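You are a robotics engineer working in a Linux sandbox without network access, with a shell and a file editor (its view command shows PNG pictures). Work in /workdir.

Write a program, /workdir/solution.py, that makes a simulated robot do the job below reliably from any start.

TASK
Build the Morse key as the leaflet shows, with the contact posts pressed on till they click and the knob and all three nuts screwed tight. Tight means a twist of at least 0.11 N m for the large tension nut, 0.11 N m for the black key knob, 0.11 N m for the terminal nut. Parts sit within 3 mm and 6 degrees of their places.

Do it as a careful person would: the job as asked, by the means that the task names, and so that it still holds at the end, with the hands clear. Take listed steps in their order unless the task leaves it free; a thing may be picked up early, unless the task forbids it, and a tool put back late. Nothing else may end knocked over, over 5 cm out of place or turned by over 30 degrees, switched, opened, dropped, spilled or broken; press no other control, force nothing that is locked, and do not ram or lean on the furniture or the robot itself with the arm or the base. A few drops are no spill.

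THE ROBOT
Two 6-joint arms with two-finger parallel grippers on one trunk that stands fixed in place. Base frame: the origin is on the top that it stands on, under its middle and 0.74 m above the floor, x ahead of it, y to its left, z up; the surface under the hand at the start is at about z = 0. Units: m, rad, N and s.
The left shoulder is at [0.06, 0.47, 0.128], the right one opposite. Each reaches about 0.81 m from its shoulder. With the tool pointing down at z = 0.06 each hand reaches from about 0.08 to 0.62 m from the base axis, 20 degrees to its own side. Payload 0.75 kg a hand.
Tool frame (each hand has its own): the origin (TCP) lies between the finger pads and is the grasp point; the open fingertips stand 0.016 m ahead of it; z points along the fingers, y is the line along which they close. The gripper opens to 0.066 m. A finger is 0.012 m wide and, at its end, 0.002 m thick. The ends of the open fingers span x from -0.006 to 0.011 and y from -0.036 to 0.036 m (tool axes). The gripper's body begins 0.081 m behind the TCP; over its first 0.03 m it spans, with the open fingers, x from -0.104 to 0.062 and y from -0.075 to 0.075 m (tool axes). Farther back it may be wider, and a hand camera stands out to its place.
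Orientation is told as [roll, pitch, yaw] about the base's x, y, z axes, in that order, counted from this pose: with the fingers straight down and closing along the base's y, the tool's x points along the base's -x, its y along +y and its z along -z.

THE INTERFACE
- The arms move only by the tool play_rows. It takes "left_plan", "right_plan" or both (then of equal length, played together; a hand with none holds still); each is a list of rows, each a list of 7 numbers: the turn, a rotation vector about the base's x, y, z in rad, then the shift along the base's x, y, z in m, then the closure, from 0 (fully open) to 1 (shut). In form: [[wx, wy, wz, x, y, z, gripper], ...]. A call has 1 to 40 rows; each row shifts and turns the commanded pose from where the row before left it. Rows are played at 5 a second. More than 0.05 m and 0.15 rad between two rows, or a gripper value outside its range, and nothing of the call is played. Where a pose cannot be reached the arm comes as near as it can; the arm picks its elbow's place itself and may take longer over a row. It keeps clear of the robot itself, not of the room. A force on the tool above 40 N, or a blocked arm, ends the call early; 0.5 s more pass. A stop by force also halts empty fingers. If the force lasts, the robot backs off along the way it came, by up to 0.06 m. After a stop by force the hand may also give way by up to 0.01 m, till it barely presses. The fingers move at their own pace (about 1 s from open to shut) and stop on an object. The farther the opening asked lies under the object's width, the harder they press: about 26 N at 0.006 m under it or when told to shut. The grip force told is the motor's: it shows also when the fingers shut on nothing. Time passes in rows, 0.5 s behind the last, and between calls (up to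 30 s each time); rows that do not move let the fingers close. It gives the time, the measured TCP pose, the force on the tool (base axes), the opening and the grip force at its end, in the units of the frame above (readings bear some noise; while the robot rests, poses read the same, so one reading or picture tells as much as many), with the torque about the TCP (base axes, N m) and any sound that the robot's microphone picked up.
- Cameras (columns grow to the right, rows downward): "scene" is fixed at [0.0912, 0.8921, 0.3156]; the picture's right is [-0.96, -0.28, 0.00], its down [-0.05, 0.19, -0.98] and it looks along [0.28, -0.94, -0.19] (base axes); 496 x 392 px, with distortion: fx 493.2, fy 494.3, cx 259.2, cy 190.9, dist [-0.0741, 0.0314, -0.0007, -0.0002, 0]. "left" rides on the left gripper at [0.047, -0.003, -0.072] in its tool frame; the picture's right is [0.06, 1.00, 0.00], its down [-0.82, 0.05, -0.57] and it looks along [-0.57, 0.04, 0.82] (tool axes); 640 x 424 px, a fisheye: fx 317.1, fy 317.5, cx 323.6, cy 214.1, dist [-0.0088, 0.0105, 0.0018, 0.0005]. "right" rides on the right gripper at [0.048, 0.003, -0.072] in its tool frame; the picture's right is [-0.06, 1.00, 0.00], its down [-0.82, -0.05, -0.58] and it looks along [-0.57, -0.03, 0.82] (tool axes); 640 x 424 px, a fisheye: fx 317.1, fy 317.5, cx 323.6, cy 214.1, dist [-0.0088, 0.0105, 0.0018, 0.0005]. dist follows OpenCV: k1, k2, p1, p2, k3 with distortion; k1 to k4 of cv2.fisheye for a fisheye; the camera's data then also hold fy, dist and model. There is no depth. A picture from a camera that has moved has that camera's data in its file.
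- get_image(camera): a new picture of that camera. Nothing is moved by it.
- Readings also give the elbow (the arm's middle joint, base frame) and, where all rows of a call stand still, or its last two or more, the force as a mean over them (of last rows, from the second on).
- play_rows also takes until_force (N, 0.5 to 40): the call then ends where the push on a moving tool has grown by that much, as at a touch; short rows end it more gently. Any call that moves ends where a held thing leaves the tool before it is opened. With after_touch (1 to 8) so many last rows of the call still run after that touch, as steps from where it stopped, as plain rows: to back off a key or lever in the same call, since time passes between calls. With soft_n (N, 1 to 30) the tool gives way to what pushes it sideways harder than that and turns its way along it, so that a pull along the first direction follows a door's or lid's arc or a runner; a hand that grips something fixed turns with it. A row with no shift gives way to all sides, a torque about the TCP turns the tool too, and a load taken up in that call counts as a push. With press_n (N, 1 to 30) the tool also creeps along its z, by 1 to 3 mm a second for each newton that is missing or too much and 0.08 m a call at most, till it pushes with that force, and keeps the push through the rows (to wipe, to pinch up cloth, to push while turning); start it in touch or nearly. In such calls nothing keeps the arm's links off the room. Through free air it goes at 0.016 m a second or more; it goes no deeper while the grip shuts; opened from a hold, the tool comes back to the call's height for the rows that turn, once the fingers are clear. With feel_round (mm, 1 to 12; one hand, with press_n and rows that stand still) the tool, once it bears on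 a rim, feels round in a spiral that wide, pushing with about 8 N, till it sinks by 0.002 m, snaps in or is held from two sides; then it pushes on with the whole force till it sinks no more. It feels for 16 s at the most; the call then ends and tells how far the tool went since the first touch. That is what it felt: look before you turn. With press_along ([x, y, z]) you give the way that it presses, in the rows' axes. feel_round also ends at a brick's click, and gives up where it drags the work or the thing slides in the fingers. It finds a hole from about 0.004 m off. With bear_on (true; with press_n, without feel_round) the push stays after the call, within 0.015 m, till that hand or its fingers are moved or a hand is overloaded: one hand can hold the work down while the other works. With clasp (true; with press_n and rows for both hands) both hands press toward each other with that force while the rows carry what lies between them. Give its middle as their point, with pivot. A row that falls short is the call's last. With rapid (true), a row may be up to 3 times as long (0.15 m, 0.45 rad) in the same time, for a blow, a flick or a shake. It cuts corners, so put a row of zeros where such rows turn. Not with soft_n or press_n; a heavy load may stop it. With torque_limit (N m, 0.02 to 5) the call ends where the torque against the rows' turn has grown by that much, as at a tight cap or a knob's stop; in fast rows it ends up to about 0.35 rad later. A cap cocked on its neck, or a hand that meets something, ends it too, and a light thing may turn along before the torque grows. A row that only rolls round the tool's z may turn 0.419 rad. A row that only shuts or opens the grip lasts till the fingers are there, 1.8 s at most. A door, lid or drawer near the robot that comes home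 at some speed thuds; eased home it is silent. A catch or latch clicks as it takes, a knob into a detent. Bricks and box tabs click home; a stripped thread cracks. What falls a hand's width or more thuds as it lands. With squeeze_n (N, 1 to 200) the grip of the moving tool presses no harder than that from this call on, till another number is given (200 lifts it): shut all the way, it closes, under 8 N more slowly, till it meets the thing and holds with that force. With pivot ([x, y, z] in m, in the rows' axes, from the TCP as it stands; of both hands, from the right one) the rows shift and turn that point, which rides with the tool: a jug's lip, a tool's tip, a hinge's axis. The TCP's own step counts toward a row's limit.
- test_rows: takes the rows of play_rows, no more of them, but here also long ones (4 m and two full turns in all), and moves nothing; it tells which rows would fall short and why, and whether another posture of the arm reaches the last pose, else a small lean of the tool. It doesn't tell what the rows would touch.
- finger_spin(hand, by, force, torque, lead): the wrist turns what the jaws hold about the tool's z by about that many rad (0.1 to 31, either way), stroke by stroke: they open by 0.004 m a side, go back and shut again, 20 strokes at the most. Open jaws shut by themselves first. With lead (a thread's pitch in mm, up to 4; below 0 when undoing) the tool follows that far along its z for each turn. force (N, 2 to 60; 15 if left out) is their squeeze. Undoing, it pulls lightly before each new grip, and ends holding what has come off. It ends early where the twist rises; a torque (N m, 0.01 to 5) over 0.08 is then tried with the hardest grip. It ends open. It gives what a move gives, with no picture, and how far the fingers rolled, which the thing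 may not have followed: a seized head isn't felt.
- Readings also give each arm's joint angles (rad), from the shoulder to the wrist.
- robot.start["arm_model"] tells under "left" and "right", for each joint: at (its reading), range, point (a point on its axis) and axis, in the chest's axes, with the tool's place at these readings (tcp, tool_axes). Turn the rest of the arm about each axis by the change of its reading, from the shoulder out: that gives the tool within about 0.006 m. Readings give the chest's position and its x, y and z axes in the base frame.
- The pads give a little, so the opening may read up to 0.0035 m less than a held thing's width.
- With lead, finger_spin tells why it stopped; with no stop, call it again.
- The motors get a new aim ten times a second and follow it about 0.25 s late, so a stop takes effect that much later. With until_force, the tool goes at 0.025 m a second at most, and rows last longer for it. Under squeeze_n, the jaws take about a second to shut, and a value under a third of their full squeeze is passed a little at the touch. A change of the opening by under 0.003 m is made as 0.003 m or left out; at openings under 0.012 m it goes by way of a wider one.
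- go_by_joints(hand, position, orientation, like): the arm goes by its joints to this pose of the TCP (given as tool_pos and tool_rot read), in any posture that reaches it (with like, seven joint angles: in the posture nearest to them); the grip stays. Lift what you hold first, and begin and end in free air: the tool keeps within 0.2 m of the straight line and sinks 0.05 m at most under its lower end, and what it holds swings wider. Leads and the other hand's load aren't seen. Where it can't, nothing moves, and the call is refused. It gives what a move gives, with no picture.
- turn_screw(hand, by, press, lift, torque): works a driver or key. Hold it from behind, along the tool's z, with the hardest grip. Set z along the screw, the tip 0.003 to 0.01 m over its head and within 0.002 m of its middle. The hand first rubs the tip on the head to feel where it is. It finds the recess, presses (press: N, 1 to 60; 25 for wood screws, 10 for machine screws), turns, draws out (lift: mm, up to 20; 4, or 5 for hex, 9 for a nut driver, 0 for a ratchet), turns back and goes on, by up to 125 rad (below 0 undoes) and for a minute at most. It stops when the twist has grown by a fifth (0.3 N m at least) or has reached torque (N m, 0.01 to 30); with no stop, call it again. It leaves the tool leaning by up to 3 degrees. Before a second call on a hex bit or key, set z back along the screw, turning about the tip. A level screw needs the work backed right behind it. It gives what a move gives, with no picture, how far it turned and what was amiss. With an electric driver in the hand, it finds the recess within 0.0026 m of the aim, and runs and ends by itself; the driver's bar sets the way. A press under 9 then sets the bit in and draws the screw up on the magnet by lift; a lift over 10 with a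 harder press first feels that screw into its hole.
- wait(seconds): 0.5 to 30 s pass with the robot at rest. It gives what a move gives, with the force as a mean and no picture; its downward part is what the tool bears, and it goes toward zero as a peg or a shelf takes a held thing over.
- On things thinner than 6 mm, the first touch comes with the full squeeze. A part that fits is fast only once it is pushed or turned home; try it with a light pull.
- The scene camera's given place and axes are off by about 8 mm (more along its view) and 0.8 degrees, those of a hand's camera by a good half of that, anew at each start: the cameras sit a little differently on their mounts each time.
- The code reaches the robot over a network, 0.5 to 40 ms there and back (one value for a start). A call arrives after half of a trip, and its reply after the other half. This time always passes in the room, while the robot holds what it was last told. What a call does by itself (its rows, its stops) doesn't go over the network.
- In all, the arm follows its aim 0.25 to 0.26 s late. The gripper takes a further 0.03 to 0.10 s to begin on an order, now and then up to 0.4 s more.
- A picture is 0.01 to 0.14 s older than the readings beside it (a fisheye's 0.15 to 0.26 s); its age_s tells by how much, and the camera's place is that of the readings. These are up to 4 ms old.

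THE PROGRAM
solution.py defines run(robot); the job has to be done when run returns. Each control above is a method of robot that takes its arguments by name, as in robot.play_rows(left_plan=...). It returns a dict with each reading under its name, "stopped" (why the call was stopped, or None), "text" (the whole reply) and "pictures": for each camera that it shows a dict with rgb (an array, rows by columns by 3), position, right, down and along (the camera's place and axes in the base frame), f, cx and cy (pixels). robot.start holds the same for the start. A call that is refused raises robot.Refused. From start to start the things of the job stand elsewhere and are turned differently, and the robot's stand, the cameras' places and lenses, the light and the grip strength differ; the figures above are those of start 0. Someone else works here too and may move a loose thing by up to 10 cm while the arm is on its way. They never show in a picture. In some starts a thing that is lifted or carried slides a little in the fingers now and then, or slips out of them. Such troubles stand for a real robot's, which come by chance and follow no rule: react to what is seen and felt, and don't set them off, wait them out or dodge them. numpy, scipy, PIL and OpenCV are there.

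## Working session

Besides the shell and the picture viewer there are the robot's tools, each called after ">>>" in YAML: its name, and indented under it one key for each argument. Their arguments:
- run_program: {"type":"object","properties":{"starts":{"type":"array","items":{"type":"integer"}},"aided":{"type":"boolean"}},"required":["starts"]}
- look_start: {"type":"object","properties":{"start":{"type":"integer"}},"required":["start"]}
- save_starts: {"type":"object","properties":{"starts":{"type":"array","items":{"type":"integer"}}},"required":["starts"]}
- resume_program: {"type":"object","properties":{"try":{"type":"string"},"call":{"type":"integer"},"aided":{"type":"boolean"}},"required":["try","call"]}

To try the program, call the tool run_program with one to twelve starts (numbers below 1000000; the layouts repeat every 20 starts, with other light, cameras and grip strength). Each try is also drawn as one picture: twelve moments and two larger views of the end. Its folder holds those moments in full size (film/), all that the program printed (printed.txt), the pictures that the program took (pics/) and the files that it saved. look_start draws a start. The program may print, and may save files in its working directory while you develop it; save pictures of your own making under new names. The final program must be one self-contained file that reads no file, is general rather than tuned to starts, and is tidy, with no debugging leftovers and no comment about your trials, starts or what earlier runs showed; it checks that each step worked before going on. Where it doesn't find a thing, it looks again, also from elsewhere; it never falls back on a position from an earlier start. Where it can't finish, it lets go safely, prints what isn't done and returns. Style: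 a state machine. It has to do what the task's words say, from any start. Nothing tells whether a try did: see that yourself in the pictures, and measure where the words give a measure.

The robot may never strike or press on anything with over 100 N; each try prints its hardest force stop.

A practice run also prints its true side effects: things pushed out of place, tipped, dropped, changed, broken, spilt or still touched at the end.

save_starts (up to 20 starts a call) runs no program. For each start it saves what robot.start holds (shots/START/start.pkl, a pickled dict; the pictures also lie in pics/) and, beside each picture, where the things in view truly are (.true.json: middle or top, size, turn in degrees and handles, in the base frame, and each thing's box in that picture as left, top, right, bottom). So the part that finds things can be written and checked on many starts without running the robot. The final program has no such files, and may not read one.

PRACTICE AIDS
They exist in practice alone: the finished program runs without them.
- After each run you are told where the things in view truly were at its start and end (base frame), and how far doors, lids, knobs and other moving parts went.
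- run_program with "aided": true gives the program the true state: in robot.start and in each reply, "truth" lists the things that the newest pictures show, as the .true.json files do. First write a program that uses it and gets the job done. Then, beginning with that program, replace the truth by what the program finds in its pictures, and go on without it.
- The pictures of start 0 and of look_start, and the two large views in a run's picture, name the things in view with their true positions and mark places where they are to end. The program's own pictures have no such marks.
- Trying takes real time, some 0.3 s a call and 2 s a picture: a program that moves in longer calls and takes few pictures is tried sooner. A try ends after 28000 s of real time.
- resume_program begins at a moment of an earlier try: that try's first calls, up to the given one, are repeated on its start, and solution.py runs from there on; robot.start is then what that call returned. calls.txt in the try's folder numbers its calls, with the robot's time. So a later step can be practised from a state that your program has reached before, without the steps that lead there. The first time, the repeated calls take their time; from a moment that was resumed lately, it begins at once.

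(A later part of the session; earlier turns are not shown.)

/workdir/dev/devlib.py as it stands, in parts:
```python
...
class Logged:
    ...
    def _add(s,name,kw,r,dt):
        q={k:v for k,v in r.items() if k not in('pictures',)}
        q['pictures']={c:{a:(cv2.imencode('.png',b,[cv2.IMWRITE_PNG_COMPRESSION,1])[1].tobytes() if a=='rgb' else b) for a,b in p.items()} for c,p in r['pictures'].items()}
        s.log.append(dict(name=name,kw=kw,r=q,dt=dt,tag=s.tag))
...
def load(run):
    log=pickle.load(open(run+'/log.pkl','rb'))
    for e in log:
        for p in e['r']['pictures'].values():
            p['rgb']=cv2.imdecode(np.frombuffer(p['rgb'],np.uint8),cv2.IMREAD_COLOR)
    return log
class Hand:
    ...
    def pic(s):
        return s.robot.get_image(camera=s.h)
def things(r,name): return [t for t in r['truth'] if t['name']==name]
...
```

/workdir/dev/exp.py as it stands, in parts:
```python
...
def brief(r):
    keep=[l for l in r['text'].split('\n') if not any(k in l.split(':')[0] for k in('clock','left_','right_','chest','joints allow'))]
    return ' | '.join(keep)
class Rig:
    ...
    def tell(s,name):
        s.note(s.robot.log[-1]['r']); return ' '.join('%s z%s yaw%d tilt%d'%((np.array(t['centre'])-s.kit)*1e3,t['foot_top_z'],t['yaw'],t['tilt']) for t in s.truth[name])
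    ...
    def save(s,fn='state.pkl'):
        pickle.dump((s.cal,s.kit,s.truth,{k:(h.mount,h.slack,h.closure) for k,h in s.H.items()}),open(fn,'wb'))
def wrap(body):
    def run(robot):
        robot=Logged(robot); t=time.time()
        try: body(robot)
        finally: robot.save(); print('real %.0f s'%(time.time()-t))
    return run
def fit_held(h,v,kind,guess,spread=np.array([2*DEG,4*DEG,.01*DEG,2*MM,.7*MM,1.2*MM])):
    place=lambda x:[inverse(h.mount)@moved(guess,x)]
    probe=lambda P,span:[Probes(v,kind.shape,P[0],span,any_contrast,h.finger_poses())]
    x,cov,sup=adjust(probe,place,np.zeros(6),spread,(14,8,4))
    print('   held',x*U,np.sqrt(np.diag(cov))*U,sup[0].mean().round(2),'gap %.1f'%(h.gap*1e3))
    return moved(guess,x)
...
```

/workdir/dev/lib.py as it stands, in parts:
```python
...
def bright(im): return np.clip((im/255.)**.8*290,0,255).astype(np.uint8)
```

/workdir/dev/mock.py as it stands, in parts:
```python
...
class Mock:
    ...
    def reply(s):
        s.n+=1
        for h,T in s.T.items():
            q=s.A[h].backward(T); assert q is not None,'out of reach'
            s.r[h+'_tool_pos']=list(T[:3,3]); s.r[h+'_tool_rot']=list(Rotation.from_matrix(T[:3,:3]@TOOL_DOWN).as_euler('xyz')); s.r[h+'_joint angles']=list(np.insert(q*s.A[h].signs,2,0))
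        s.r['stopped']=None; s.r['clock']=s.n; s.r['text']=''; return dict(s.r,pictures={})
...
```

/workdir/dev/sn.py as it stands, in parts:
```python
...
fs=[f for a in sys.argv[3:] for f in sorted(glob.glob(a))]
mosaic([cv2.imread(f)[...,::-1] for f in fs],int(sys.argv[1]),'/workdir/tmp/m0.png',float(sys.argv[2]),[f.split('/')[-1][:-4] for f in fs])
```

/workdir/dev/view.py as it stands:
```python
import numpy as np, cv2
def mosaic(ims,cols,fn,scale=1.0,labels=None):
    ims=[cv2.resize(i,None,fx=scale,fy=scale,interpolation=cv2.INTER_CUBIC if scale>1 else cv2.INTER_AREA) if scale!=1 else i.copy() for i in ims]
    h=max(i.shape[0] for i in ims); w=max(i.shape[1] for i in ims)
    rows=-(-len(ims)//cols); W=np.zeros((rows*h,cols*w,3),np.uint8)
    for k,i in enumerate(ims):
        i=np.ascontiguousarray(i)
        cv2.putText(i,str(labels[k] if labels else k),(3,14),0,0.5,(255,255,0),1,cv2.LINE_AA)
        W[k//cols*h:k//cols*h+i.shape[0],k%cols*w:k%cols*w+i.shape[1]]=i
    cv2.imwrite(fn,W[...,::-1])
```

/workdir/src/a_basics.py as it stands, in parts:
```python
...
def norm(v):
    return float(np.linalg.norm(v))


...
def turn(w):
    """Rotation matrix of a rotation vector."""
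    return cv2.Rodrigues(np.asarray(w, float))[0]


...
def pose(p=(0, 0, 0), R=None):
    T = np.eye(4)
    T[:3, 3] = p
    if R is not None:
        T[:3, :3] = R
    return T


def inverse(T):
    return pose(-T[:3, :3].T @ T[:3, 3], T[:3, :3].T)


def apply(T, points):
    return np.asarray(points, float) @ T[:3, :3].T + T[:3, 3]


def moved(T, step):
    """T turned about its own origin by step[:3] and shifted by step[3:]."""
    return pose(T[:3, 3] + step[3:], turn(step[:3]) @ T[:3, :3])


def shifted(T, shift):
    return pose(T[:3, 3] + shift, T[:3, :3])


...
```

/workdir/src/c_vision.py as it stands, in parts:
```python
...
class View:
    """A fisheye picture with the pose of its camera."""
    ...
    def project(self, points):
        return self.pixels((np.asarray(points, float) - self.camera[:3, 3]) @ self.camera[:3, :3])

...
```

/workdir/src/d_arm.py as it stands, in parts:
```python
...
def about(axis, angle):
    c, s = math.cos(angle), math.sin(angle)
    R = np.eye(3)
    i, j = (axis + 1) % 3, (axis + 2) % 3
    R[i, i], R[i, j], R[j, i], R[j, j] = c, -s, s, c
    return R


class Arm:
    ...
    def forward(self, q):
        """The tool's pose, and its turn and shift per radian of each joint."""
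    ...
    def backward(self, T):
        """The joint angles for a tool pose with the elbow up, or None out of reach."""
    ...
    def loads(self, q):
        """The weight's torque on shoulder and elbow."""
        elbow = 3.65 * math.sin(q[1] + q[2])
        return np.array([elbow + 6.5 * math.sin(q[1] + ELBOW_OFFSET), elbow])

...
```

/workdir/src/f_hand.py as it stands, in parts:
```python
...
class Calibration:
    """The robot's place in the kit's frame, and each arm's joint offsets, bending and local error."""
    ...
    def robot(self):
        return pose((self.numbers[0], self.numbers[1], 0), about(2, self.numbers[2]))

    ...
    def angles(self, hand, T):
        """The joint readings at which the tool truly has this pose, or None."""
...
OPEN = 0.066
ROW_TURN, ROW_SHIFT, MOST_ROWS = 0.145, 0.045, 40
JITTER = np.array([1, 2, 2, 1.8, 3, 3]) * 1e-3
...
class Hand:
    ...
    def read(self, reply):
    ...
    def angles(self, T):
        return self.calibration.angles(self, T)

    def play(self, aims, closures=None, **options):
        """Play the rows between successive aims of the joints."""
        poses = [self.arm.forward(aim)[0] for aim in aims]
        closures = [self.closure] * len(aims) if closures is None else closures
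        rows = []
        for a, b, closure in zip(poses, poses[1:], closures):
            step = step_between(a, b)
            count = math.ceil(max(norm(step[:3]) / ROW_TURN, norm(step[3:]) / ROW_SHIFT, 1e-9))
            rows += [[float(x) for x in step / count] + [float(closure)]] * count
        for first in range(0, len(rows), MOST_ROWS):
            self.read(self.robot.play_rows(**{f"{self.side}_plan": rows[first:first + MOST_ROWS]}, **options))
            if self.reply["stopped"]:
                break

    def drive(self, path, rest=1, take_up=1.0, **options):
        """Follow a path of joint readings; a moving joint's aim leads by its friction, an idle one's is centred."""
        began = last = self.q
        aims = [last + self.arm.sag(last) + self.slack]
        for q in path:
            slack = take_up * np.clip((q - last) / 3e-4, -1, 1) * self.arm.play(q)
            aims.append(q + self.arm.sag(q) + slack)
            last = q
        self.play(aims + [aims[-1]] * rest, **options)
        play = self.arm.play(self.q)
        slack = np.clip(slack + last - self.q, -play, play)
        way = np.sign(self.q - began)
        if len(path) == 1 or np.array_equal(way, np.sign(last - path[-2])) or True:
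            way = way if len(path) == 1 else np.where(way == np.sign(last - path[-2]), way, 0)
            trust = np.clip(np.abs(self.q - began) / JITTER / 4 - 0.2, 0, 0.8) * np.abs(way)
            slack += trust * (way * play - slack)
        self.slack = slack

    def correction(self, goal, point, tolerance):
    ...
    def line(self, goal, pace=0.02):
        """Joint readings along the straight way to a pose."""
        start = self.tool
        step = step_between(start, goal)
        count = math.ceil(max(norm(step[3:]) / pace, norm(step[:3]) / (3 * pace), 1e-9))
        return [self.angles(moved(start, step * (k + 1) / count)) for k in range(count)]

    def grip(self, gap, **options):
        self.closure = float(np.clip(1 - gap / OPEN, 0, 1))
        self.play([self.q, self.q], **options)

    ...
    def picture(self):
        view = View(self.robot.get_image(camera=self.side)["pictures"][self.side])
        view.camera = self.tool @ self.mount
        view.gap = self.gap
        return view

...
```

>>> run_program:
  starts: [1,8]
  aided: true

```text
start 1: the program ran to its end; ended at 117 s after 85 calls; force stops 0; side effects: none; picture: runs/013_start1/film.png
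truly, at the start (base frame, m): brass bearing cradle middle [0.438, 0.136, 0.027], turned 74.0 degrees; coil spring middle [0.297, -0.236, 0.02], turned 11.0 degrees; brass key lever middle [0.388, -0.361, 0.022], turned -32.0 degrees; white bush middle [0.165, -0.109, 0.007], turned 104.0 degrees; brown finger plate middle [0.38, -0.31, 0.02], turned -90.0 degrees; green collar middle [0.398, 0.213, 0.015], turned -169.0 degrees; red collar middle [0.199, -0.28, 0.015], turned -31.0 degrees; contact post middle [0.433, -0.002, 0.017], turned -95.0 degrees; contact post middle [0.472, 0.018, 0.007], turned -135.0 degrees; large tension nut middle [0.292, -0.185, 0.017], turned 28.0 degrees; black key knob middle [0.29, -0.31, 0.024], turned -90.0 degrees; terminal nut middle [0.193, -0.031, 0.017], turned -147.0 degrees; terminal nut middle [0.217, 0.188, 0.017], turned 117.0 degrees; morse key base middle [0.32, -0.07, 0.043], turned -90.0 degrees; beige job board middle [0.32, -0.07, 0.012], turned -90.0 degrees; morse key leaflet middle [0.589, -0.074, 0.133], turned -90.0 degrees
truly, at the end (base frame, m): brass bearing cradle middle [0.438, 0.136, 0.026], turned 74.0 degrees; coil spring middle [0.297, -0.236, 0.02], turned 11.0 degrees; brass key lever middle [0.388, -0.361, 0.022], turned -32.0 degrees; white bush middle [0.165, -0.109, 0.007], turned 104.0 degrees; brown finger plate middle [0.38, -0.31, 0.02], turned -90.0 degrees; green collar middle [0.398, 0.213, 0.015], turned -169.0 degrees; red collar middle [0.377, -0.114, 0.035], turned -88.0 degrees; contact post middle [0.433, -0.002, 0.017], turned -95.0 degrees; contact post middle [0.472, 0.018, 0.007], turned -135.0 degrees; large tension nut middle [0.292, -0.185, 0.016], turned 28.0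 degrees; black key knob middle [0.29, -0.31, 0.024], turned -90.0 degrees; terminal nut middle [0.377, -0.113, 0.049], turned -140.0 degrees; terminal nut middle [0.217, 0.188, 0.016], turned 117.0 degrees; morse key base middle [0.321, -0.073, 0.043], turned -92.0 degrees; beige job board middle [0.32, -0.07, 0.012], turned -90.0 degrees; duster middle [0.302, 0.401, 0.018], its own corners [[0.232, 0.376, 0.001], [0.18, 0.428, 0.007], [0.45, 0.406, 0.001], [0.328, 0.286, 0.001]], 28% lying open
 [ 58. -37.  55.] z[0.049, 0.062] yaw-20 tilt1 [-103.  258.   16.] z[0.01, 0.023] yaw117 tilt0 [ 0.83  0.51  1.38  0.06  1.27 -1.95]
   turn q6 -0.36 tq [-0.07, 0.03, 0.03] [-1.47 -0.73  6.08] F [-2.9 -2.7  5.4] gap 15.5  
   turn q6 1.25 tq [-0.19, 0.09, 0.02] [-2.01  0.76  5.58] F [ 0.6 -0.6 13.1] gap 15.4  
   turn q6 2.85 tq [0.03, 0.0, 0.03] [-0.18  0.87  5.14] F [-1.6 -2.2  9.6] gap 15.5  
   [ 58. -38.  51.] z[0.044, 0.057] yaw66 tilt0 [-103.  258.   17.] z[0.01, 0.023] yaw117 tilt0 75.1
   open [-0.67  1.49  2.1 ] F [ 0.3 -1.   4.6] gap 24.5  
   back [ 1.51 -1.24 -1.31] F [-1.9 -2.4  2.4] gap 24.5  
   shut [ 0.96 -0.1  -1.54] F [1.  0.8 3.6] gap 15.4  
   turn q6 -0.60 tq [0.26, -0.18, -0.01] [-1.33 -1.7  -2.05] F [ -8.2 -10.9   8.2] gap 15.4  
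   turn q6 1.00 tq [0.18, -0.26, 0.03] [-2.45  0.14 -1.91] F [-6.8 -8.9  8.6] gap 15.4  
   turn q6 2.61 tq [-0.17, 0.26, 0.0] [-0.56  1.17 -2.38] F [-0.1 -0.5 10.7] gap 15.4  
   [ 58. -38.  50.] z[0.044, 0.057] yaw153 tilt0 [-103.  258.   17.] z[0.01, 0.023] yaw117 tilt0 84.1
   open [-0.32  0.75 -2.39] F [2.8 4.1 2. ] gap 24.3  
   back [ 0.46 -1.25 -9.97] F [2.6 3.5 3.6] gap 24.3  
   shut [ 0.32 -1.04 -9.95] F [-3.6 -6.1  0.9] gap 14.1  
   turn q6 -0.59 tq [0.23, -0.22, 0.08] [ -1.49  -1.55 -10.65] F [-5.3 -5.3  5.4] gap 13.9  
   turn q6 1.00 tq [0.08, 0.01, 0.07] [ -1.91  -0.51 -10.87] F [-0.3 -2.   9.4] gap 13.9  
   turn q6 2.61 tq [-0.17, 0.27, 0.03] [ -0.53   1.16 -11.89] F [ 2.4  2.3 10.3] gap 13.1  
   [ 58. -38.  49.] z[0.043, 0.056] yaw14 tilt0 [-103.  258.   16.] z[0.009, 0.022] yaw117 tilt0 94.1
   open [ -1.77   1.51 -13.7 ] F [-5.2 -5.9  6.4] gap 23.8  
   back [  8.78  -3.54 -13.73] F [13.6  9.2 10.1] gap 23.8  
   shut [  7.18  -0.68 -13.93] F [7.7 4.8 5.3] gap 13.9  
   turn q6 -0.60 tq [-0.24, 0.18, 0.05] [ -1.86  -9.53 -13.85] F [-3.8 -6.2  7.8] gap 11.8  
   turn q6 1.01 tq [0.2, 0.35, 0.12] [-11.25   0.44 -13.3 ] F [-15.4 -12.7   5.3] gap 11.7  
   turn q6 2.61 tq [-0.13, 0.19, 0.24] [ -0.18   6.85 -13.38] F [3.3 5.7 9.8] gap 9.0  
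   [ 57. -44.  49.] z[0.042, 0.055] yaw146 tilt0 [-103.  258.   16.] z[0.009, 0.022] yaw117 tilt0 108.9
   open [  1.96   3.94 -13.48] F [2.8 4.  9.3] gap 23.5  
   back [  6.84  -4.4  -12.95] F [ -5.2 -10.2   6.4] gap 23.8  
   shut [  9.4   -7.59 -13.6 ] F [-0.2 -8.   8.2] gap 12.0  
   look True 619 0.46 [ 0.69 -0.11  1.65  0.99  3.9  -0.3 ]
   [ 57. -43.  49.] z[0.043, 0.056] yaw-140 tilt0 [-103.  258.   16.] z[0.01, 0.023] yaw117 tilt0
real 268 s

start 8: the program ran to its end; ended at 152 s after 110 calls; force stops 0; side effects: none; picture: runs/013_start8/film.png
truly, at the start (base frame, m): brass bearing cradle middle [0.421, 0.159, 0.027], turned -20.0 degrees; coil spring middle [0.195, 0.275, 0.02], turned 150.0 degrees; brass key lever middle [0.312, -0.145, 0.03], turned -90.0 degrees; white bush middle [0.272, 0.258, 0.014], turned -26.0 degrees; brown finger plate middle [0.38, -0.21, 0.02], turned -90.0 degrees; green collar middle [0.392, 0.34, 0.005], turned 176.0 degrees; red collar middle [0.226, -0.212, 0.015], turned -76.0 degrees; contact post middle [0.478, 0.106, 0.007], turned 3.0 degrees; contact post middle [0.415, -0.142, 0.017], turned -42.0 degrees; large tension nut middle [0.165, 0.084, 0.01], turned -81.0 degrees; black key knob middle [0.286, -0.241, 0.024], turned 75.0 degrees; terminal nut middle [0.323, 0.142, 0.017], turned -30.0 degrees; terminal nut middle [0.276, -0.097, 0.017], turned 144.0 degrees; morse key base middle [0.32, 0.03, 0.043], turned -90.0 degrees; beige job board middle [0.32, 0.03, 0.012], turned -90.0 degrees; morse key leaflet middle [0.587, -0.006, 0.133], turned -89.0 degrees
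truly, at the end (base frame, m): brass bearing cradle middle [0.421, 0.159, 0.027], turned -20.0 degrees; coil spring middle [0.195, 0.275, 0.02], turned 150.0 degrees; brass key lever middle [0.312, -0.145, 0.03], turned -90.0 degrees; white bush middle [0.272, 0.258, 0.014], turned -26.0 degrees; brown finger plate middle [0.38, -0.21, 0.02], turned -90.0 degrees; green collar middle [0.392, 0.34, 0.005], turned 176.0 degrees; red collar middle [0.226, -0.212, 0.015], turned -76.0 degrees; contact post middle [0.478, 0.106, 0.007], turned 3.0 degrees; contact post middle [0.415, -0.142, 0.017], turned -42.0 degrees; large tension nut middle [0.165, 0.084, 0.01], turned -81.0 degrees; black key knob middle [0.286, -0.241, 0.024], turned 75.0 degrees; terminal nut middle [0.323, 0.142, 0.017], turned -30.0 degrees; terminal nut middle [0.276, -0.097, 0.017], turned 144.0 degrees; morse key base middle [0.32, 0.03, 0.043], turned -90.0 degrees; beige job board middle [0.32, 0.03, 0.012], turned -90.0 degrees; morse key leaflet middle [0.587, -0.006, 0.133], turned -89.0 degrees
right mount 0.8140760632450558
   True 739 0.71 [-0.77 -1.44  1.8   2.25 -1.15  0.31]
   True 594 0.55 [ 0.08  0.03  0.19 -0.16 -0.43  0.02]
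   True 617 0.76 [-0.17 -0.19 -0.26  0.3   1.49  0.19]
   True 811 0.68 [-0.05  0.05  0.03 -0.06  0.47  0.44]
0 true lean 0.7 26.3/6 22.2/6 16.2/5 15.7/14 15.5/30 tip [-0.45 -0.46] 
-40 true lean 40.3 36.8/6 32.6/6 27.6/6 22.6/4 20.2/6 16.0/3 13.5/10 13.3/21 tip [-0.1   6.43] 
-48 true lean 47.6 51.0/7 46.4/6 42.6/4 39.2/4 35.2/6 30.9/5 25.5/4 23.6/5 19.0/6 15.4/6 13.5/14 12.6/21 tip [0.47 7.93] 
-56 true lean 55.7 66.7/5 61.3/5 56.9/4 54.2/6 49.3/6 45.9/4 42.4/5 37.2/4 33.5/4 32.8/14 32.2/22 tip [21.73 30.07] 
-70 true lean 70.0 96.5/6 91.9/4 87.5/4 82.9/5 79.9/5 76.6/4 71.3/4 67.6/5 67.3/14 67.2/24 tip [60.   69.49] 
48 true lean 48.3 35.3/6 31.9/4 28.3/6 24.7/6 19.8/5 17.8/9 17.4/20 tip [8.12 0.58] 
56 true lean 56.1 45.7/6 41.3/7 38.4/6 34.2/7 29.1/7 27.0/8 21.9/7 17.1/7 16.7/13 16.6/24 tip [9.21 0.83] the right forearm leant on something, up to 23 N
64 true lean 63.3 73.5/-1 tip [67.93 58.91] the right forearm leant on something, up to 32 N | stops so far: 4 | stopped in row 2 (right hand): the arm was blocked (forearm on something outside); the commanded pose is now the measured one
75 true lean 69.2 125.1/-4 tip [121.15 111.72] the right forearm leant on something, up to 35 N | stops so far: 7 | stopped in row 3 (right hand): the arm was blocked (forearm on something outside); the commanded pose is now the measured one
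real 192 s
```

View /workdir/runs/013_start8/film.png

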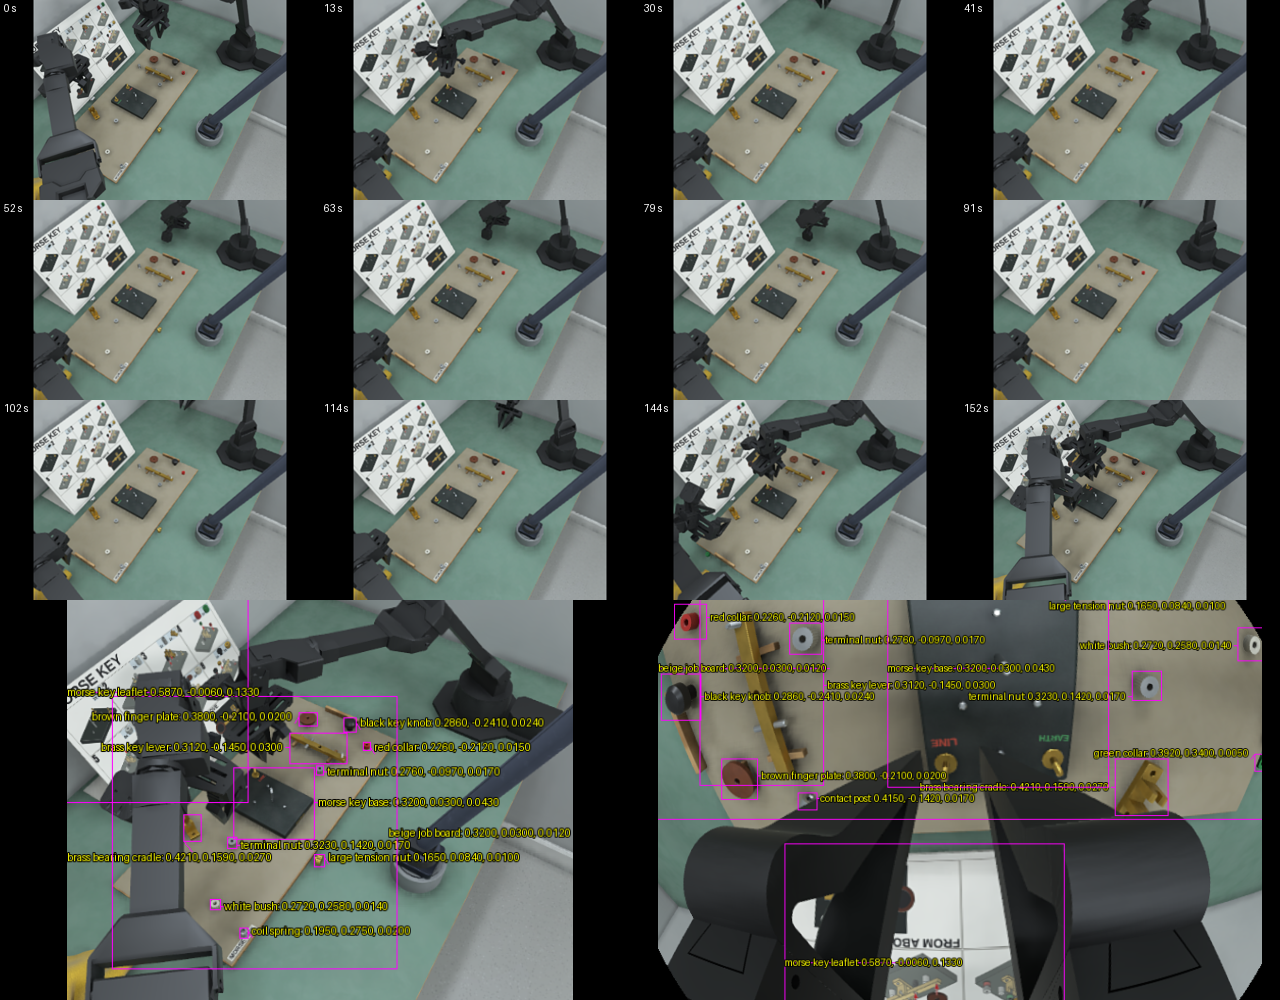

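```bash
cd /workdir; ls runs/013_start8/*.pkl; cat > tmp/side.py <<'E'
import sys; sys.path.insert(0,'dev')
from lib import *
from devlib import load
import pickle,glob
L=load('runs/013_start8'); pics=[e['r']['pictures']['left'] for e in L if e['name']=='get_image' and 'left' in e['r']['pictures']]
out=[]
for f,p in zip(['side1_-20','side-1_50','side1_0'],pics):
    try: rgb,cam,T,gap=pickle.load(open('runs/013_start8/%s.pkl'%f,'rb'))
    except Exception as e: print(e); continue
    v=View(p); v.rgb=rgb; v.camera=cam; print(f,apply(inverse(T),cam[:3,3]))
    xs,zs=np.meshgrid(np.arange(-150,150,.6),np.arange(-260,40,.6))
    P=apply(T,np.stack([xs,0*xs,zs],-1)*MM); im=bright(bright(cv2.remap(rgb,v.project(P).astype(np.float32),None,cv2.INTER_CUBIC)))
    for a in range(-150,150,50): cv2.line(im,(int((a+150)/.6),0),(int((a+150)/.6),500),(255,255,0),1); cv2.putText(im,str(a),(int((a+150)/.6),495),0,.4,(255,0,0))
    for a in range(-250,40,50): cv2.line(im,(0,int((a+260)/.6)),(500,int((a+260)/.6)),(255,255,0),1); cv2.putText(im,str(a),(0,int((a+260)/.6)),0,.4,(255,0,0))
    out.append(im)
cv2.imwrite('tmp/m0.png',np.hstack(out)[...,::-1])
E
python tmp/side.py
```

```text
runs/013_start8/log.pkl
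runs/013_start8/side-1_50.pkl
runs/013_start8/side1_-20.pkl
runs/013_start8/side1_0.pkl
side1_-20 [-0.01  0.24 -0.14]
side-1_50 [ 0.    0.34 -0.07]
side1_0 [ 0.08  0.17 -0.21]
```

View /workdir/tmp/m0.png

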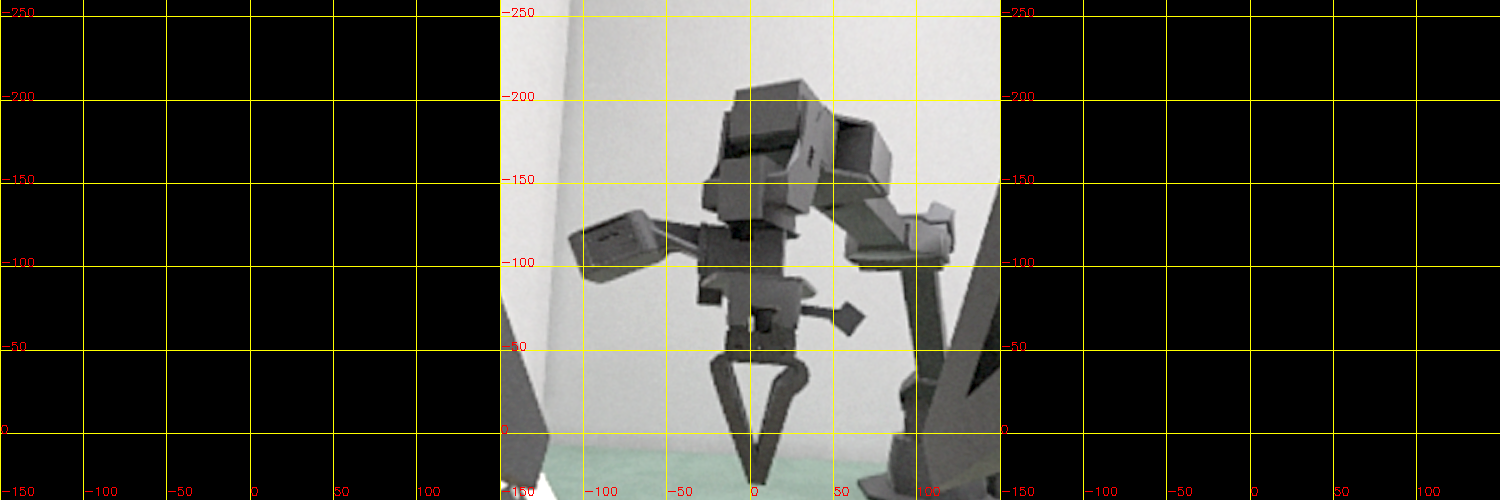

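```bash
cd /workdir
cat > tmp/ft.py <<'E'
import sys; sys.path.insert(0,'dev')
from lib import *
from devlib import load
for run in ('runs/012_start1','runs/013_start8'):
    L=load(run); h='right'; H=Hand(type('R',(),{'start':L[0]['r']})(),h,Calibration()); C=H.told.copy(); rows=[]
    for e in L[1:]:
        if e['name']=='finger_spin' or e['r'].get('stopped'): break
        if e['name']!='play_rows' or h+'_plan' not in e['kw']: continue
        for r in e['kw'][h+'_plan']: C=moved(C,np.array(r[:6]))
        H.read(e['r']); c=H.arm.backward(C); J=H.arm.forward(H.q)[1]
        tau=J.T@np.r_[e['r'][h+'_torque'],H.force]
        rows.append(np.r_[(c-H.q)*1e3,tau,H.arm.loads(H.q),H.force,e['r'][h+'_torque']])
    R=np.array(rows); print(run,len(R))
    for j in range(6):
        A=np.c_[R[:,6+j],np.ones(len(R)),R[:,12:14]]; x=np.linalg.lstsq(A,R[:,j],rcond=None)[0]; print(j,'sd d %.1f tau %.2f'%(R[:,j].std(),R[:,6+j].std()),x,'res %.2f'%(A@x-R[:,j]).std())
    if '012' in run: print(R[8:30,:12])
E
python tmp/ft.py
```

```text
runs/012_start1 68
0 sd d 2.8 tau 0.34 [-4.   15.15  0.38 -4.69] res 2.32
1 sd d 15.8 tau 1.95 [ -3.8   72.6   -0.28 -19.22] res 12.85
2 sd d 10.1 tau 2.72 [-1.47 -4.98 -3.35  3.29] res 7.64
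3 sd d 4.0 tau 0.14 [  4.49 -19.45   0.41   4.09] res 3.54
4 sd d 9.2 tau 1.77 [  0.   -11.85   3.71  -2.02] res 6.59
5 sd d 4.7 tau 0.03 [-26.19  32.49   0.66  -9.88] res 4.10
[[  2.2   16.21 -11.83  -4.68  -7.53   2.48   0.07   0.58   0.82  -0.1    0.43  -0.06]
 [  1.24   6.55 -15.6   -3.51  -3.33  -2.08  -0.28   1.66   1.43  -0.12  -0.6    0.04]
 [ -0.73   4.16 -12.82  -1.29  -0.48   1.99  -0.07   1.34   1.46   0.04  -0.37   0.01]
 [ -1.69  14.54 -11.72  -0.51   6.51   0.59  -0.09  -2.56  -1.84  -0.05  -0.01   0.01]
 [ -2.53  13.65  -8.33   2.     4.73   2.98   0.15  -2.37  -1.89   0.02  -0.15  -0.01]
 [  0.6   13.77 -17.39   0.79  11.63  -0.8    0.07   0.17   2.43  -0.06   1.65   0.01]
 [  1.07   9.94 -15.73  -2.65   3.86   0.8    0.31   1.61   4.86  -0.     2.91   0.  ]
 [  0.32  14.6  -18.61  -1.43   7.07  -0.45   0.55  -0.49   1.48   0.14   1.59   0.  ]
 [ -0.49  17.46 -19.88  -0.62  11.18  -1.21  -0.16  -1.96  -0.65  -0.03   0.65   0.04]
 [  0.74  22.37 -22.    -2.59   9.69   0.1    0.24  -1.59   1.5    0.08   2.1    0.02]
 [  0.44  26.62 -23.    -1.39   9.16  -0.38   0.06  -3.12  -0.57  -0.     1.33  -0.02]
 [ -0.03  27.82 -20.04  -0.58   2.94  -0.9    0.26  -2.71   2.58   0.05   3.24  -0.02]
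 [  4.35  22.74  -6.75  -5.46   3.38   4.96  -0.92  -4.6   -3.5   -0.29  -0.46  -0.02]
 [  3.89  22.34  -6.06  -1.97   3.15   4.54  -0.5    0.62   1.08  -0.08   0.53   0.04]
 [  2.14 -25.72 -20.81  -4.75   9.18   2.6   -0.23   3.23   1.74  -0.03  -0.43   0.04]
 [  2.91  16.09  -5.12  -4.53   0.17   6.21   0.13  -1.38  -1.8    0.17  -0.2    0.03]
 [  5.89  17.43  -4.78  -8.28  -0.57  15.93  -0.13  -1.5   -1.51  -0.11  -0.02  -0.  ]
 [  7.84  21.97 -13.52  -5.79   2.11  15.49  -0.03  -1.04  -0.41  -0.2    0.49  -0.1 ]
 [  7.04  21.73 -13.21  -8.95   5.75  12.13  -0.16  -1.06  -0.11  -0.11   0.32  -0.03]
 [  7.04  18.85 -12.61  -8.16   4.4   11.76  -0.18  -0.75   0.33  -0.08   0.31   0.02]
 [  8.37 -15.23  -9.3   -8.27  -3.05  12.94  -0.49   2.69   1.45  -0.22  -0.68   0.01]
 [  8.39 -15.12  -9.89  -7.39  -1.91   8.1   -0.58   2.3    1.73  -0.28  -0.34   0.01]]
runs/013_start8 88
0 sd d 7.8 tau 1.26 [-3.12 39.36 -5.35  0.94] res 5.53
1 sd d 17.0 tau 2.17 [ -3.65  60.29   1.12 -20.53] res 10.33
2 sd d 10.6 tau 2.75 [-1.97 29.44 -4.44  2.7 ] res 8.49
3 sd d 19.5 tau 0.82 [  7.22 -70.13  10.29  -1.25] res 17.34
4 sd d 17.2 tau 1.50 [ -3.27 -59.01   7.27  -4.57] res 16.38
5 sd d 27.5 tau 0.10 [-115.81  144.6   -18.61   -5.49] res 22.22
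```

```bash
cd /workdir; cat > tmp/ft.py <<'E'
import sys; sys.path.insert(0,'dev')
from lib import *
from devlib import load
for run in ('runs/012_start1','runs/011_start1','runs/008_start3'):
    L=load(run); h='right'; H=Hand(type('R',(),{'start':L[0]['r']})(),h,Calibration()); C=H.told.copy(); D=[];W=[];JJ=[];big=[]
    for e in L[1:]:
        if e['name']=='finger_spin' or e['r'].get('stopped'): break
        if e['name']!='play_rows' or h+'_plan' not in e['kw']: continue
        q0=H.q
        for r in e['kw'][h+'_plan']: C=moved(C,np.array(r[:6]))
        H.read(e['r']); c=H.arm.backward(C); J=H.arm.forward(H.q)[1]
        D.append((c-H.q)*1e3); W.append(np.r_[e['r'][h+'_torque'],H.force]); JJ.append(J); big.append(norm(H.q-q0)>.1)
    D,W,JJ,big=map(np.array,(D,W,JJ,big)); ok=~big[1:]; dD=np.diff(D,axis=0)[ok]; dW=np.diff(W,axis=0)[ok]; J=JJ[1:][ok]; print(run,len(dD))
    # wrench = pinv(J.T) (k*d): fit k
    for name,M in (('full',np.array([np.linalg.inv(j.T) for j in J])),):
        A=(M*dD[:,None,:]); wt=np.array([30,30,30,1,1,1.])
        k=np.linalg.lstsq((A*wt[None,:,None]).reshape(-1,6),(dW*wt).ravel(),rcond=None)[0]; print(name,'k',k*1e3,'sd',dW.std(0),'res',(A@k-dW).std(0))
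    F=np.c_[np.einsum('nij,ni->nj',J[:,3:],dW[:,3:]),np.einsum('nij,ni->nj',J[:,:3],dW[:,:3])]
    for j in range(6):
        A=F[:,[j,6+j]]; x=np.linalg.lstsq(A,dD[:,j],rcond=None)[0]; print(j,'sd %.1f'%dD[:,j].std(),x,'res %.1f'%(A@x-dD[:,j]).std())
E
python tmp/ft.py
```

```text
runs/012_start1 46
full k [ 17.23  -3.39 -15.56  -8.35  28.3    0.9 ] sd [0.26 0.2  0.05 7.16 9.22 4.1 ] res [0.24 0.19 0.05 6.94 8.93 3.93]
0 sd 1.6 [-1.62  7.12] res 1.5
1 sd 11.7 [-1.43 -3.97] res 11.4
2 sd 5.6 [ -1.25 -10.39] res 4.6
3 sd 2.7 [-0.48 -8.96] res 2.6
4 sd 4.2 [0.06 3.64] res 4.0
5 sd 2.2 [-0.   -7.11] res 2.2
runs/011_start1 77
full k [-86.08  22.68   1.77   7.87  11.72  -1.13] sd [0.21 0.19 0.03 5.29 6.79 3.01] res [0.2  0.19 0.03 5.25 6.7  2.95]
0 sd 0.8 [-0.31 -0.92] res 0.7
1 sd 1.3 [-0.19 -0.71] res 1.3
2 sd 6.5 [ 0.43 -1.1 ] res 6.3
3 sd 2.5 [-2.    2.43] res 2.4
4 sd 4.8 [-2.89 -8.35] res 3.2
5 sd 3.1 [  0.   -31.68] res 2.9Traceback (most recent call last):
  File "/workdir/tmp/ft.py", line 5, in <module>
    L=load(run); h='right'; H=Hand(type('R',(),{'start':L[0]['r']})(),h,Calibration()); C=H.told.copy(); D=[];W=[];JJ=[];big=[]
  File "/workdir/dev/devlib.py", line 28, in load
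    log=pickle.load(open(run+'/log.pkl','rb'))
                    ~~~~^^^^^^^^^^^^^^^^^^^^^
FileNotFoundError: [Errno 2] No such file or directory: 'runs/008_start3/log.pkl'
```

```bash
cd /workdir; ls runs/013_start1; tail -5 runs/013_start1/calls.txt | cut -c1-300; grep -n -A4 'terminal nut' runs/013_start1/printed.txt | head -30; grep -n 'call\|F \[' runs/013_start1/printed.txt | head -6; cat shots/8/pics/*left*.true.json | head -c 1500
```

```text
calls.txt
film
film.png
log.pkl
pics
printed.txt
s01_held.png
s02_held.png
s03_spun.png
s04_spun.png
s05_spun.png
s06_spun.png
solution.py
state_red.pkl
state_ter.pkl
81 113.0 s play_rows
82 114.7 s play_rows
83 115.6 s play_rows
84 116.9 s play_rows
85 116.9 s get_image
17:terminal nut
18-   look True 248 0.62 [-0.25  0.16 -0.05  0.97  0.8  -1.14]
19-   settle True 2 [-0.11 -0.04  0.22  0.28  0.48 -0.28]
20-   gripped 0.0154 
21-   held [-0.16  2.37 -0.    0.53  0.39 -1.79] [0.97 0.89 0.01 0.33 0.2  0.5 ] 0.68 gap 15.4
13:   call 26
14:    [-0.04  0.09  1.72] F [1.8 1.5 5.7] gap 13.1  
24:   call 52
25:    [0.85 0.57 9.85] F [-1.4 -1.9  8.3] gap 15.4  
27:   turn q6 -0.36 tq [-0.07, 0.03, 0.03] [-1.47 -0.73  6.08] F [-2.9 -2.7  5.4] gap 15.5  
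28:   turn q6 1.25 tq [-0.19, 0.09, 0.02] [-2.01  0.76  5.58] F [ 0.6 -0.6 13.1] gap 15.4  
{"time_s": 0.0, "things": [{"name": "brass bearing cradle", "centre": [0.421, 0.159, 0.027], "size": [0.06, 0.02, 0.033], "yaw": -20.0, "tilt": 0, "foot_top_z": [0.01, 0.043], "box": [224, 110, 263, 166]}, {"name": "coil spring", "centre": [0.195, 0.275, 0.02], "size": [0.012, 0.012, 0.02], "yaw": 150.0, "tilt": 0, "foot_top_z": [0.01, 0.03], "box": [372, -73, 392, -55]}, {"name": "brass key lever", "centre": [0.312, -0.145, 0.03], "size": [0.034, 0.14, 0.024], "yaw": -90.0, "tilt": 0, "foot_top_z": [0.018, 0.042], "box": [-20, -20, 73, 129]}, {"name": "white bush", "centre": [0.272, 0.258, 0.014], "size": [0.016, 0.016, 0.008], "yaw": -26.0, "tilt": 0, "foot_top_z": [0.01, 0.018], "box": [345, -3, 364, 15]}, {"name": "brown finger plate", "centre": [0.38, -0.21, 0.02], "size": [0.04, 0.04, 0.004], "yaw": -90.0, "tilt": 0, "foot_top_z": [0.018, 0.023], "box": [-5, 93, 21, 130]}, {"name": "green collar", "centre": [0.392, 0.34, 0.005], "size": [0.015, 0.015, 0.01], "yaw": 176.0, "tilt": 0, "foot_top_z": [0.0, 0.01], "box": [403, 120, 419, 137]}, {"name": "red collar", "centre": [0.226, -0.212, 0.015], "size": [0.015, 0.015, 0.01], "yaw": -76.0, "tilt": 0, "foot_top_z": [0.01, 0.02], "box": [-4, -1, 5, 12]}, {"name": "contact post", "centre": [0.478, 0.106, 0.007], "size": [0.014, 0.014, 0.02], "yaw": 3.0, "tilt": 90, "foot_top_z": [-0.002, 0.016]}, {"name": "contact post", "centre": [0.415, -0.142, 0.017], "size": [0.014, 0.014, 0.02], "yaw": -42.0, "tilt": 91, "foot_top_z": [
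```

```bash
cd /workdir; cat >> dev/exp.py <<'E'
def revive(robot,run,fn):
    from devlib import load
    now=robot.start; robot.start=load('/workdir/runs/'+run)[0]['r']; r=Rig(robot)
    r.cal,r.kit,r.truth,hs=pickle.load(open('/workdir/runs/%s/%s'%(run,fn),'rb'))
    for k,h in r.H.items(): h.calibration=r.cal; h.mount,h.slack,h.closure=hs[k]; h.read(now)
    return r
E
python - <<'E'
import re
s=open('/workdir/src/f_hand.py').read()
s=s.replace("""            count = math.ceil(max(norm(step[:3]) / ROW_TURN, norm(step[3:]) / ROW_SHIFT, 1e-9))
""","""            rolling = norm(np.cross(step[:3], a[:3, 2])) < 1e-6 and norm(step[3:]) < 1e-6
            count = math.ceil(max(norm(step[:3]) / (ROW_ROLL if rolling else ROW_TURN), norm(step[3:]) / ROW_SHIFT, 1e-9))
""").replace("ROW_TURN, ROW_SHIFT, MOST_ROWS = 0.145, 0.045, 40","ROW_TURN, ROW_ROLL, ROW_SHIFT, MOST_ROWS = 0.145, 0.41, 0.045, 40")
s=s.replace("""        if len(path) == 1 or np.array_equal(way, np.sign(last - path[-2])) or True:
            way = way if len(path) == 1 else np.where(way == np.sign(last - path[-2]), way, 0)
            trust = np.clip(np.abs(self.q - began) / JITTER / 4 - 0.2, 0, 0.8) * np.abs(way)
            slack += trust * (way * play - slack)
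        self.slack = slack
""","""        if len(path) > 1:
            way = np.where(way == np.sign(last - path[-2]), way, 0)
        trust = np.clip(np.abs(self.q - began) / JITTER / 4 - 0.2, 0, 0.8) * np.abs(way)
        self.slack = slack + trust * (way * play - slack)
""")
open('/workdir/src/f_hand.py','w').write(s)
E
cat > solution.py <<'E'
import sys; sys.path.insert(0,'/workdir/dev')
from exp import *
def body(robot):
    r=revive(robot,'013_start1','state_ter.pkl'); h=r.H['right']; kind=NUT; seat=np.array((*LINE,39.5))*MM
    v=h.picture(); held=fit_held(h,v,kind,pose((0,0,.02),about(0,math.pi)))
    G=shifted(h.tool,seat-apply(h.tool,held[:3,3])); q0=h.angles(G)
    def aim(z,roll):
        q=h.angles(shifted(G,Z*z)); q[5]=roll; return q+h.arm.sag(q)
    cur=[h.q+h.arm.sag(h.q)+h.slack]
    def to(aims,**kw): h.play(cur+aims,**kw); cur[0]=aims[-1]
    def show(tag): print('  %s'%tag,(apply(h.tool,held[:3,3])-seat)*1e3,'q6 %.2f'%h.q[5],'F',h.force,'tz',h.reply['right_torque'][2],'gap %.1f'%(h.gap*1e3),brief(h.reply)[:150])
    def truth(): h.picture(); print('     ',r.tell(kind.name)[:44],r.tell('morse key base'),h.reply['clock'])
    to([aim(z,-2.0) for z in(.011,.008,.005,.002,0,0)]); show('down'); truth()
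    to([aim(0,x) for x in np.linspace(-1.6,2.8,12)]); show('first'); truth()
    for k in range(8):
        z=(apply(h.tool,held[:3,3])-seat)[2] if k==0 else max(z-.0007,0)
        to([aim(z,2.8)]); h.grip(.025); to([aim(z,x) for x in np.linspace(2.4,-2.8,14)]); show('back'); h.grip(0,squeeze_n=8); show('shut')
        to([aim(z,x) for x in np.linspace(-2.4,2.8,14)],squeeze_n=8); show('turn'); truth()
    r.save(); print('call',len(robot.log))
run=wrap(body)
E
python dev/mock.py runs/013_start1 | tail -3
```

```text
call 54
real 1 s
mock ok 42
```

>>> resume_program:
  try: "013_start1"
  call: 52
  aided: true

```text
start 1: the program ran to its end; ended at 155 s after 53 calls; force stops 0; side effects: none; picture: runs/014_start1/film.png
truly, at the start (base frame, m): brass bearing cradle middle [0.438, 0.136, 0.027], turned 74.0 degrees; coil spring middle [0.297, -0.236, 0.02], turned 11.0 degrees; brass key lever middle [0.388, -0.361, 0.022], turned -32.0 degrees; white bush middle [0.165, -0.109, 0.007], turned 104.0 degrees; brown finger plate middle [0.38, -0.31, 0.02], turned -90.0 degrees; green collar middle [0.398, 0.213, 0.015], turned -169.0 degrees; red collar middle [0.199, -0.28, 0.015], turned -31.0 degrees; contact post middle [0.433, -0.002, 0.017], turned -95.0 degrees; contact post middle [0.472, 0.018, 0.007], turned -135.0 degrees; large tension nut middle [0.292, -0.185, 0.017], turned 28.0 degrees; black key knob middle [0.29, -0.31, 0.024], turned -90.0 degrees; terminal nut middle [0.193, -0.031, 0.017], turned -147.0 degrees; terminal nut middle [0.217, 0.188, 0.017], turned 117.0 degrees; morse key base middle [0.32, -0.07, 0.043], turned -90.0 degrees; beige job board middle [0.32, -0.07, 0.012], turned -90.0 degrees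; morse key leaflet middle [0.589, -0.074, 0.133], turned -90.0 degrees
truly, at the end (base frame, m): brass bearing cradle middle [0.438, 0.136, 0.027], turned 74.0 degrees; coil spring middle [0.297, -0.236, 0.02], turned 11.0 degrees; brass key lever middle [0.388, -0.361, 0.022], turned -32.0 degrees; white bush middle [0.165, -0.109, 0.007], turned 104.0 degrees; brown finger plate middle [0.38, -0.31, 0.02], turned -90.0 degrees; green collar middle [0.398, 0.213, 0.015], turned -169.0 degrees; red collar middle [0.39, -0.098, 0.035], turned -42.0 degrees; contact post middle [0.433, -0.002, 0.017], turned -95.0 degrees; contact post middle [0.472, 0.018, 0.007], turned -135.0 degrees; large tension nut middle [0.292, -0.185, 0.017], turned 28.0 degrees; black key knob middle [0.29, -0.31, 0.024], turned -90.0 degrees; terminal nut middle [0.389, -0.098, 0.046], turned 68.0 degrees; terminal nut middle [0.217, 0.188, 0.017], turned 117.0 degrees; morse key base middle [0.328, -0.067, 0.043], turned -84.0 degrees; beige job board middle [0.32, -0.07, 0.012], turned -90.0 degrees; duster middle [0.302, 0.401, 0.018], its own corners [[0.232, 0.376, 0.001], [0.18, 0.428, 0.007], [0.45, 0.406, 0.001], [0.328, 0.286, 0.001]], 28% lying open
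1.] z[0.044, 0.057] yaw107 tilt [ 0.  0. 43.] z[0.01, 0.075] yaw-90 tilt0 84.2
  back [ 0.13  2.17 10.32] q6 -2.79 F [ 2.1  2.2 -1.2] tz -0.06 gap 24.8 
  shut [ 0.17  0.54 10.3 ] q6 -2.80 F [2.2 1.  1.8] tz -0.02 gap 16.2 
  turn [-0.35  1.23 10.86] q6 2.79 F [-0.5  0.9  0.8] tz 0.04 gap 15.8 
      [ 58. -38.  50.] z[0.043, 0.056] yaw142 tilt [ 0.  0. 43.] z[0.01, 0.075] yaw-90 tilt0 94.1
  back [ 0.56  1.85 10.72] q6 -2.79 F [-4.4 -3.2 -1.7] tz -0.03 gap 25.0 
  shut [ 0.92  1.07 10.82] q6 -2.80 F [-6.6 -7.1  0.6] tz 0.05 gap 16.2 
  turn [-0.13  1.67 10.37] q6 2.79 F [-4.4 -7.  -0.3] tz -0.03 gap 15.8 
      [ 58. -38.  49.] z[0.043, 0.056] yaw178 tilt [ 0.  0. 43.] z[0.01, 0.075] yaw-90 tilt0 103.8
  back [ 0.48  1.65 10.53] q6 -2.79 F [-2.5 -3.3 -1.8] tz 0.03 gap 25.0 
  shut [ 0.62  1.02 10.52] q6 -2.80 F [2.8 3.3 2.7] tz 0.06 gap 16.2 
  turn [-0.34  1.81 10.25] q6 2.79 F [-8.  -9.7  0.2] tz 0.0 gap 15.8 
      [ 58. -38.  48.] z[0.042, 0.055] yaw-146 til [ 0.  0. 43.] z[0.01, 0.075] yaw-90 tilt0 113.4
  back [0.59 1.7  8.8 ] q6 -2.79 F [-4.3 -5.7 -2.3] tz -0.08 gap 25.0 
  shut [1.02 0.9  8.82] q6 -2.80 F [ 1.1 -0.3  0.4] tz 0.03 gap 16.2 
  turn [-0.24  1.66  8.37] q6 2.79 F [-2.  -2.7  0.3] tz 0.05 gap 15.8 
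      [ 58. -38.  48.] z[0.041, 0.054] yaw-110 til [ 0.  0. 43.] z[0.01, 0.075] yaw-90 tilt0 123.3
  back [-0.21  1.91  8.2 ] q6 -2.79 F [-3.4 -3.8 -0.8] tz 0.04 gap 25.0 
  shut [0.83 1.08 8.18] q6 -2.80 F [ 0.9  1.2 -0.1] tz 0.04 gap 16.2 
  turn [-0.06  1.93  8.46] q6 2.79 F [ 2.5  0.8 -1. ] tz 0.04 gap 15.8 
      [ 58. -38.  47.] z[0.04, 0.053] yaw-74 tilt0 [ 0.  0. 43.] z[0.01, 0.075] yaw-90 tilt0 133.1
  back [0.5  2.03 8.32] q6 -2.79 F [0.5 0.4 1.1] tz 0.04 gap 24.8 
  shut [1.35 1.23 8.22] q6 -2.80 F [-1.6 -1.6  0.2] tz 0.06 gap 15.8 
  turn [-3.8   8.69 10.65] q6 2.80 F [ 0.7 -0.3  0.2] tz 0.02 gap 0.0 stopped in row 14 (right hand): the held thing left the tool; the commanded pose is now the measured one
      [ 57. -41.  46.] z[0.04, 0.053] yaw61 tilt0  [ 0. -2. 43.] z[0.01, 0.075] yaw-91 tilt0 143.5
  back [-8.99  5.84  4.68] q6 -2.77 F [-4.6 -2.5  2.5] tz -0.23 gap 25.8 
  shut [-3.63  1.09  4.39] q6 -2.79 F [1.8 2.4 2.2] tz -0.03 gap 0.0 stopped in row 1 (right hand): the held thing left the tool; the commanded pose is now the measured one
  turn [-4.89  0.69  3.36] q6 2.80 F [-6.7 -8.3 -3. ] tz -0.03 gap 0.0 
      [ 69. -28.  46.] z[0.04, 0.053] yaw68 tilt0  [ 8.  3. 43.] z[0.01, 0.075] yaw-84 tilt0 155.1
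call 54
real 155 s
```

```bash
cd /workdir; head -12 runs/014_start1/printed.txt | cut -c1-200; python - <<'E'
import sys; sys.path.insert(0,'dev')
from lib import *
from devlib import load
from view import mosaic
L=load('runs/014_start1'); P=[e['r']['pictures']['right']['rgb'] for e in L if e['name']=='get_image']
mosaic([bright(p[120:300,230:420][::-1,::-1]) for p in P],6,'tmp/m0.png',1.3,[str(i) for i in range(len(P))])
E
```

```text
   held [ 0.52  2.22  0.    1.55 -0.03 -2.11] [0.97 0.94 0.01 0.34 0.2  0.5 ] 0.68 gap 15.4
  down [ 2.08  3.24 11.53] q6 -2.00 F [4.6 4.  7.9] tz 0.02 gap 15.4 
      [ 60. -35.  57.] z[0.05, 0.064] yaw-17 tilt1 [ 0.  0. 42.] z[0.01, 0.075] yaw-90 tilt0 71.3
  first [0.07 0.61 7.69] q6 2.79 F [ 0.8 -1.9  2.5] tz -0.02 gap 15.4 
      [ 59. -38.  53.] z[0.046, 0.061] yaw69 tilt4 [ 0.  0. 43.] z[0.01, 0.075] yaw-90 tilt0 74.3
  back [ 0.48  2.27 12.2 ] q6 -2.79 F [3.  4.2 0.3] tz 0.0 gap 25.4 
  shut [ 1.55  1.13 12.01] q6 -2.80 F [5.7 5.  2.7] tz 0.05 gap 15.8 
  turn [-0.21  1.78 11.65] q6 2.79 F [-0.4 -2.3  0.4] tz 0.03 gap 15.8 
      [ 58. -38.  51.] z[0.044, 0.057] yaw107 tilt [ 0.  0. 43.] z[0.01, 0.075] yaw-90 tilt0 84.2
  back [ 0.13  2.17 10.32] q6 -2.79 F [ 2.1  2.2 -1.2] tz -0.06 gap 24.8 
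  shut [ 0.17  0.54 10.3 ] q6 -2.80 F [2.2 1.  1.8] tz -0.02 gap 16.2 
  turn [-0.35  1.23 10.86] q6 2.79 F [-0.5  0.9  0.8] tz 0.04 gap 15.8 
```

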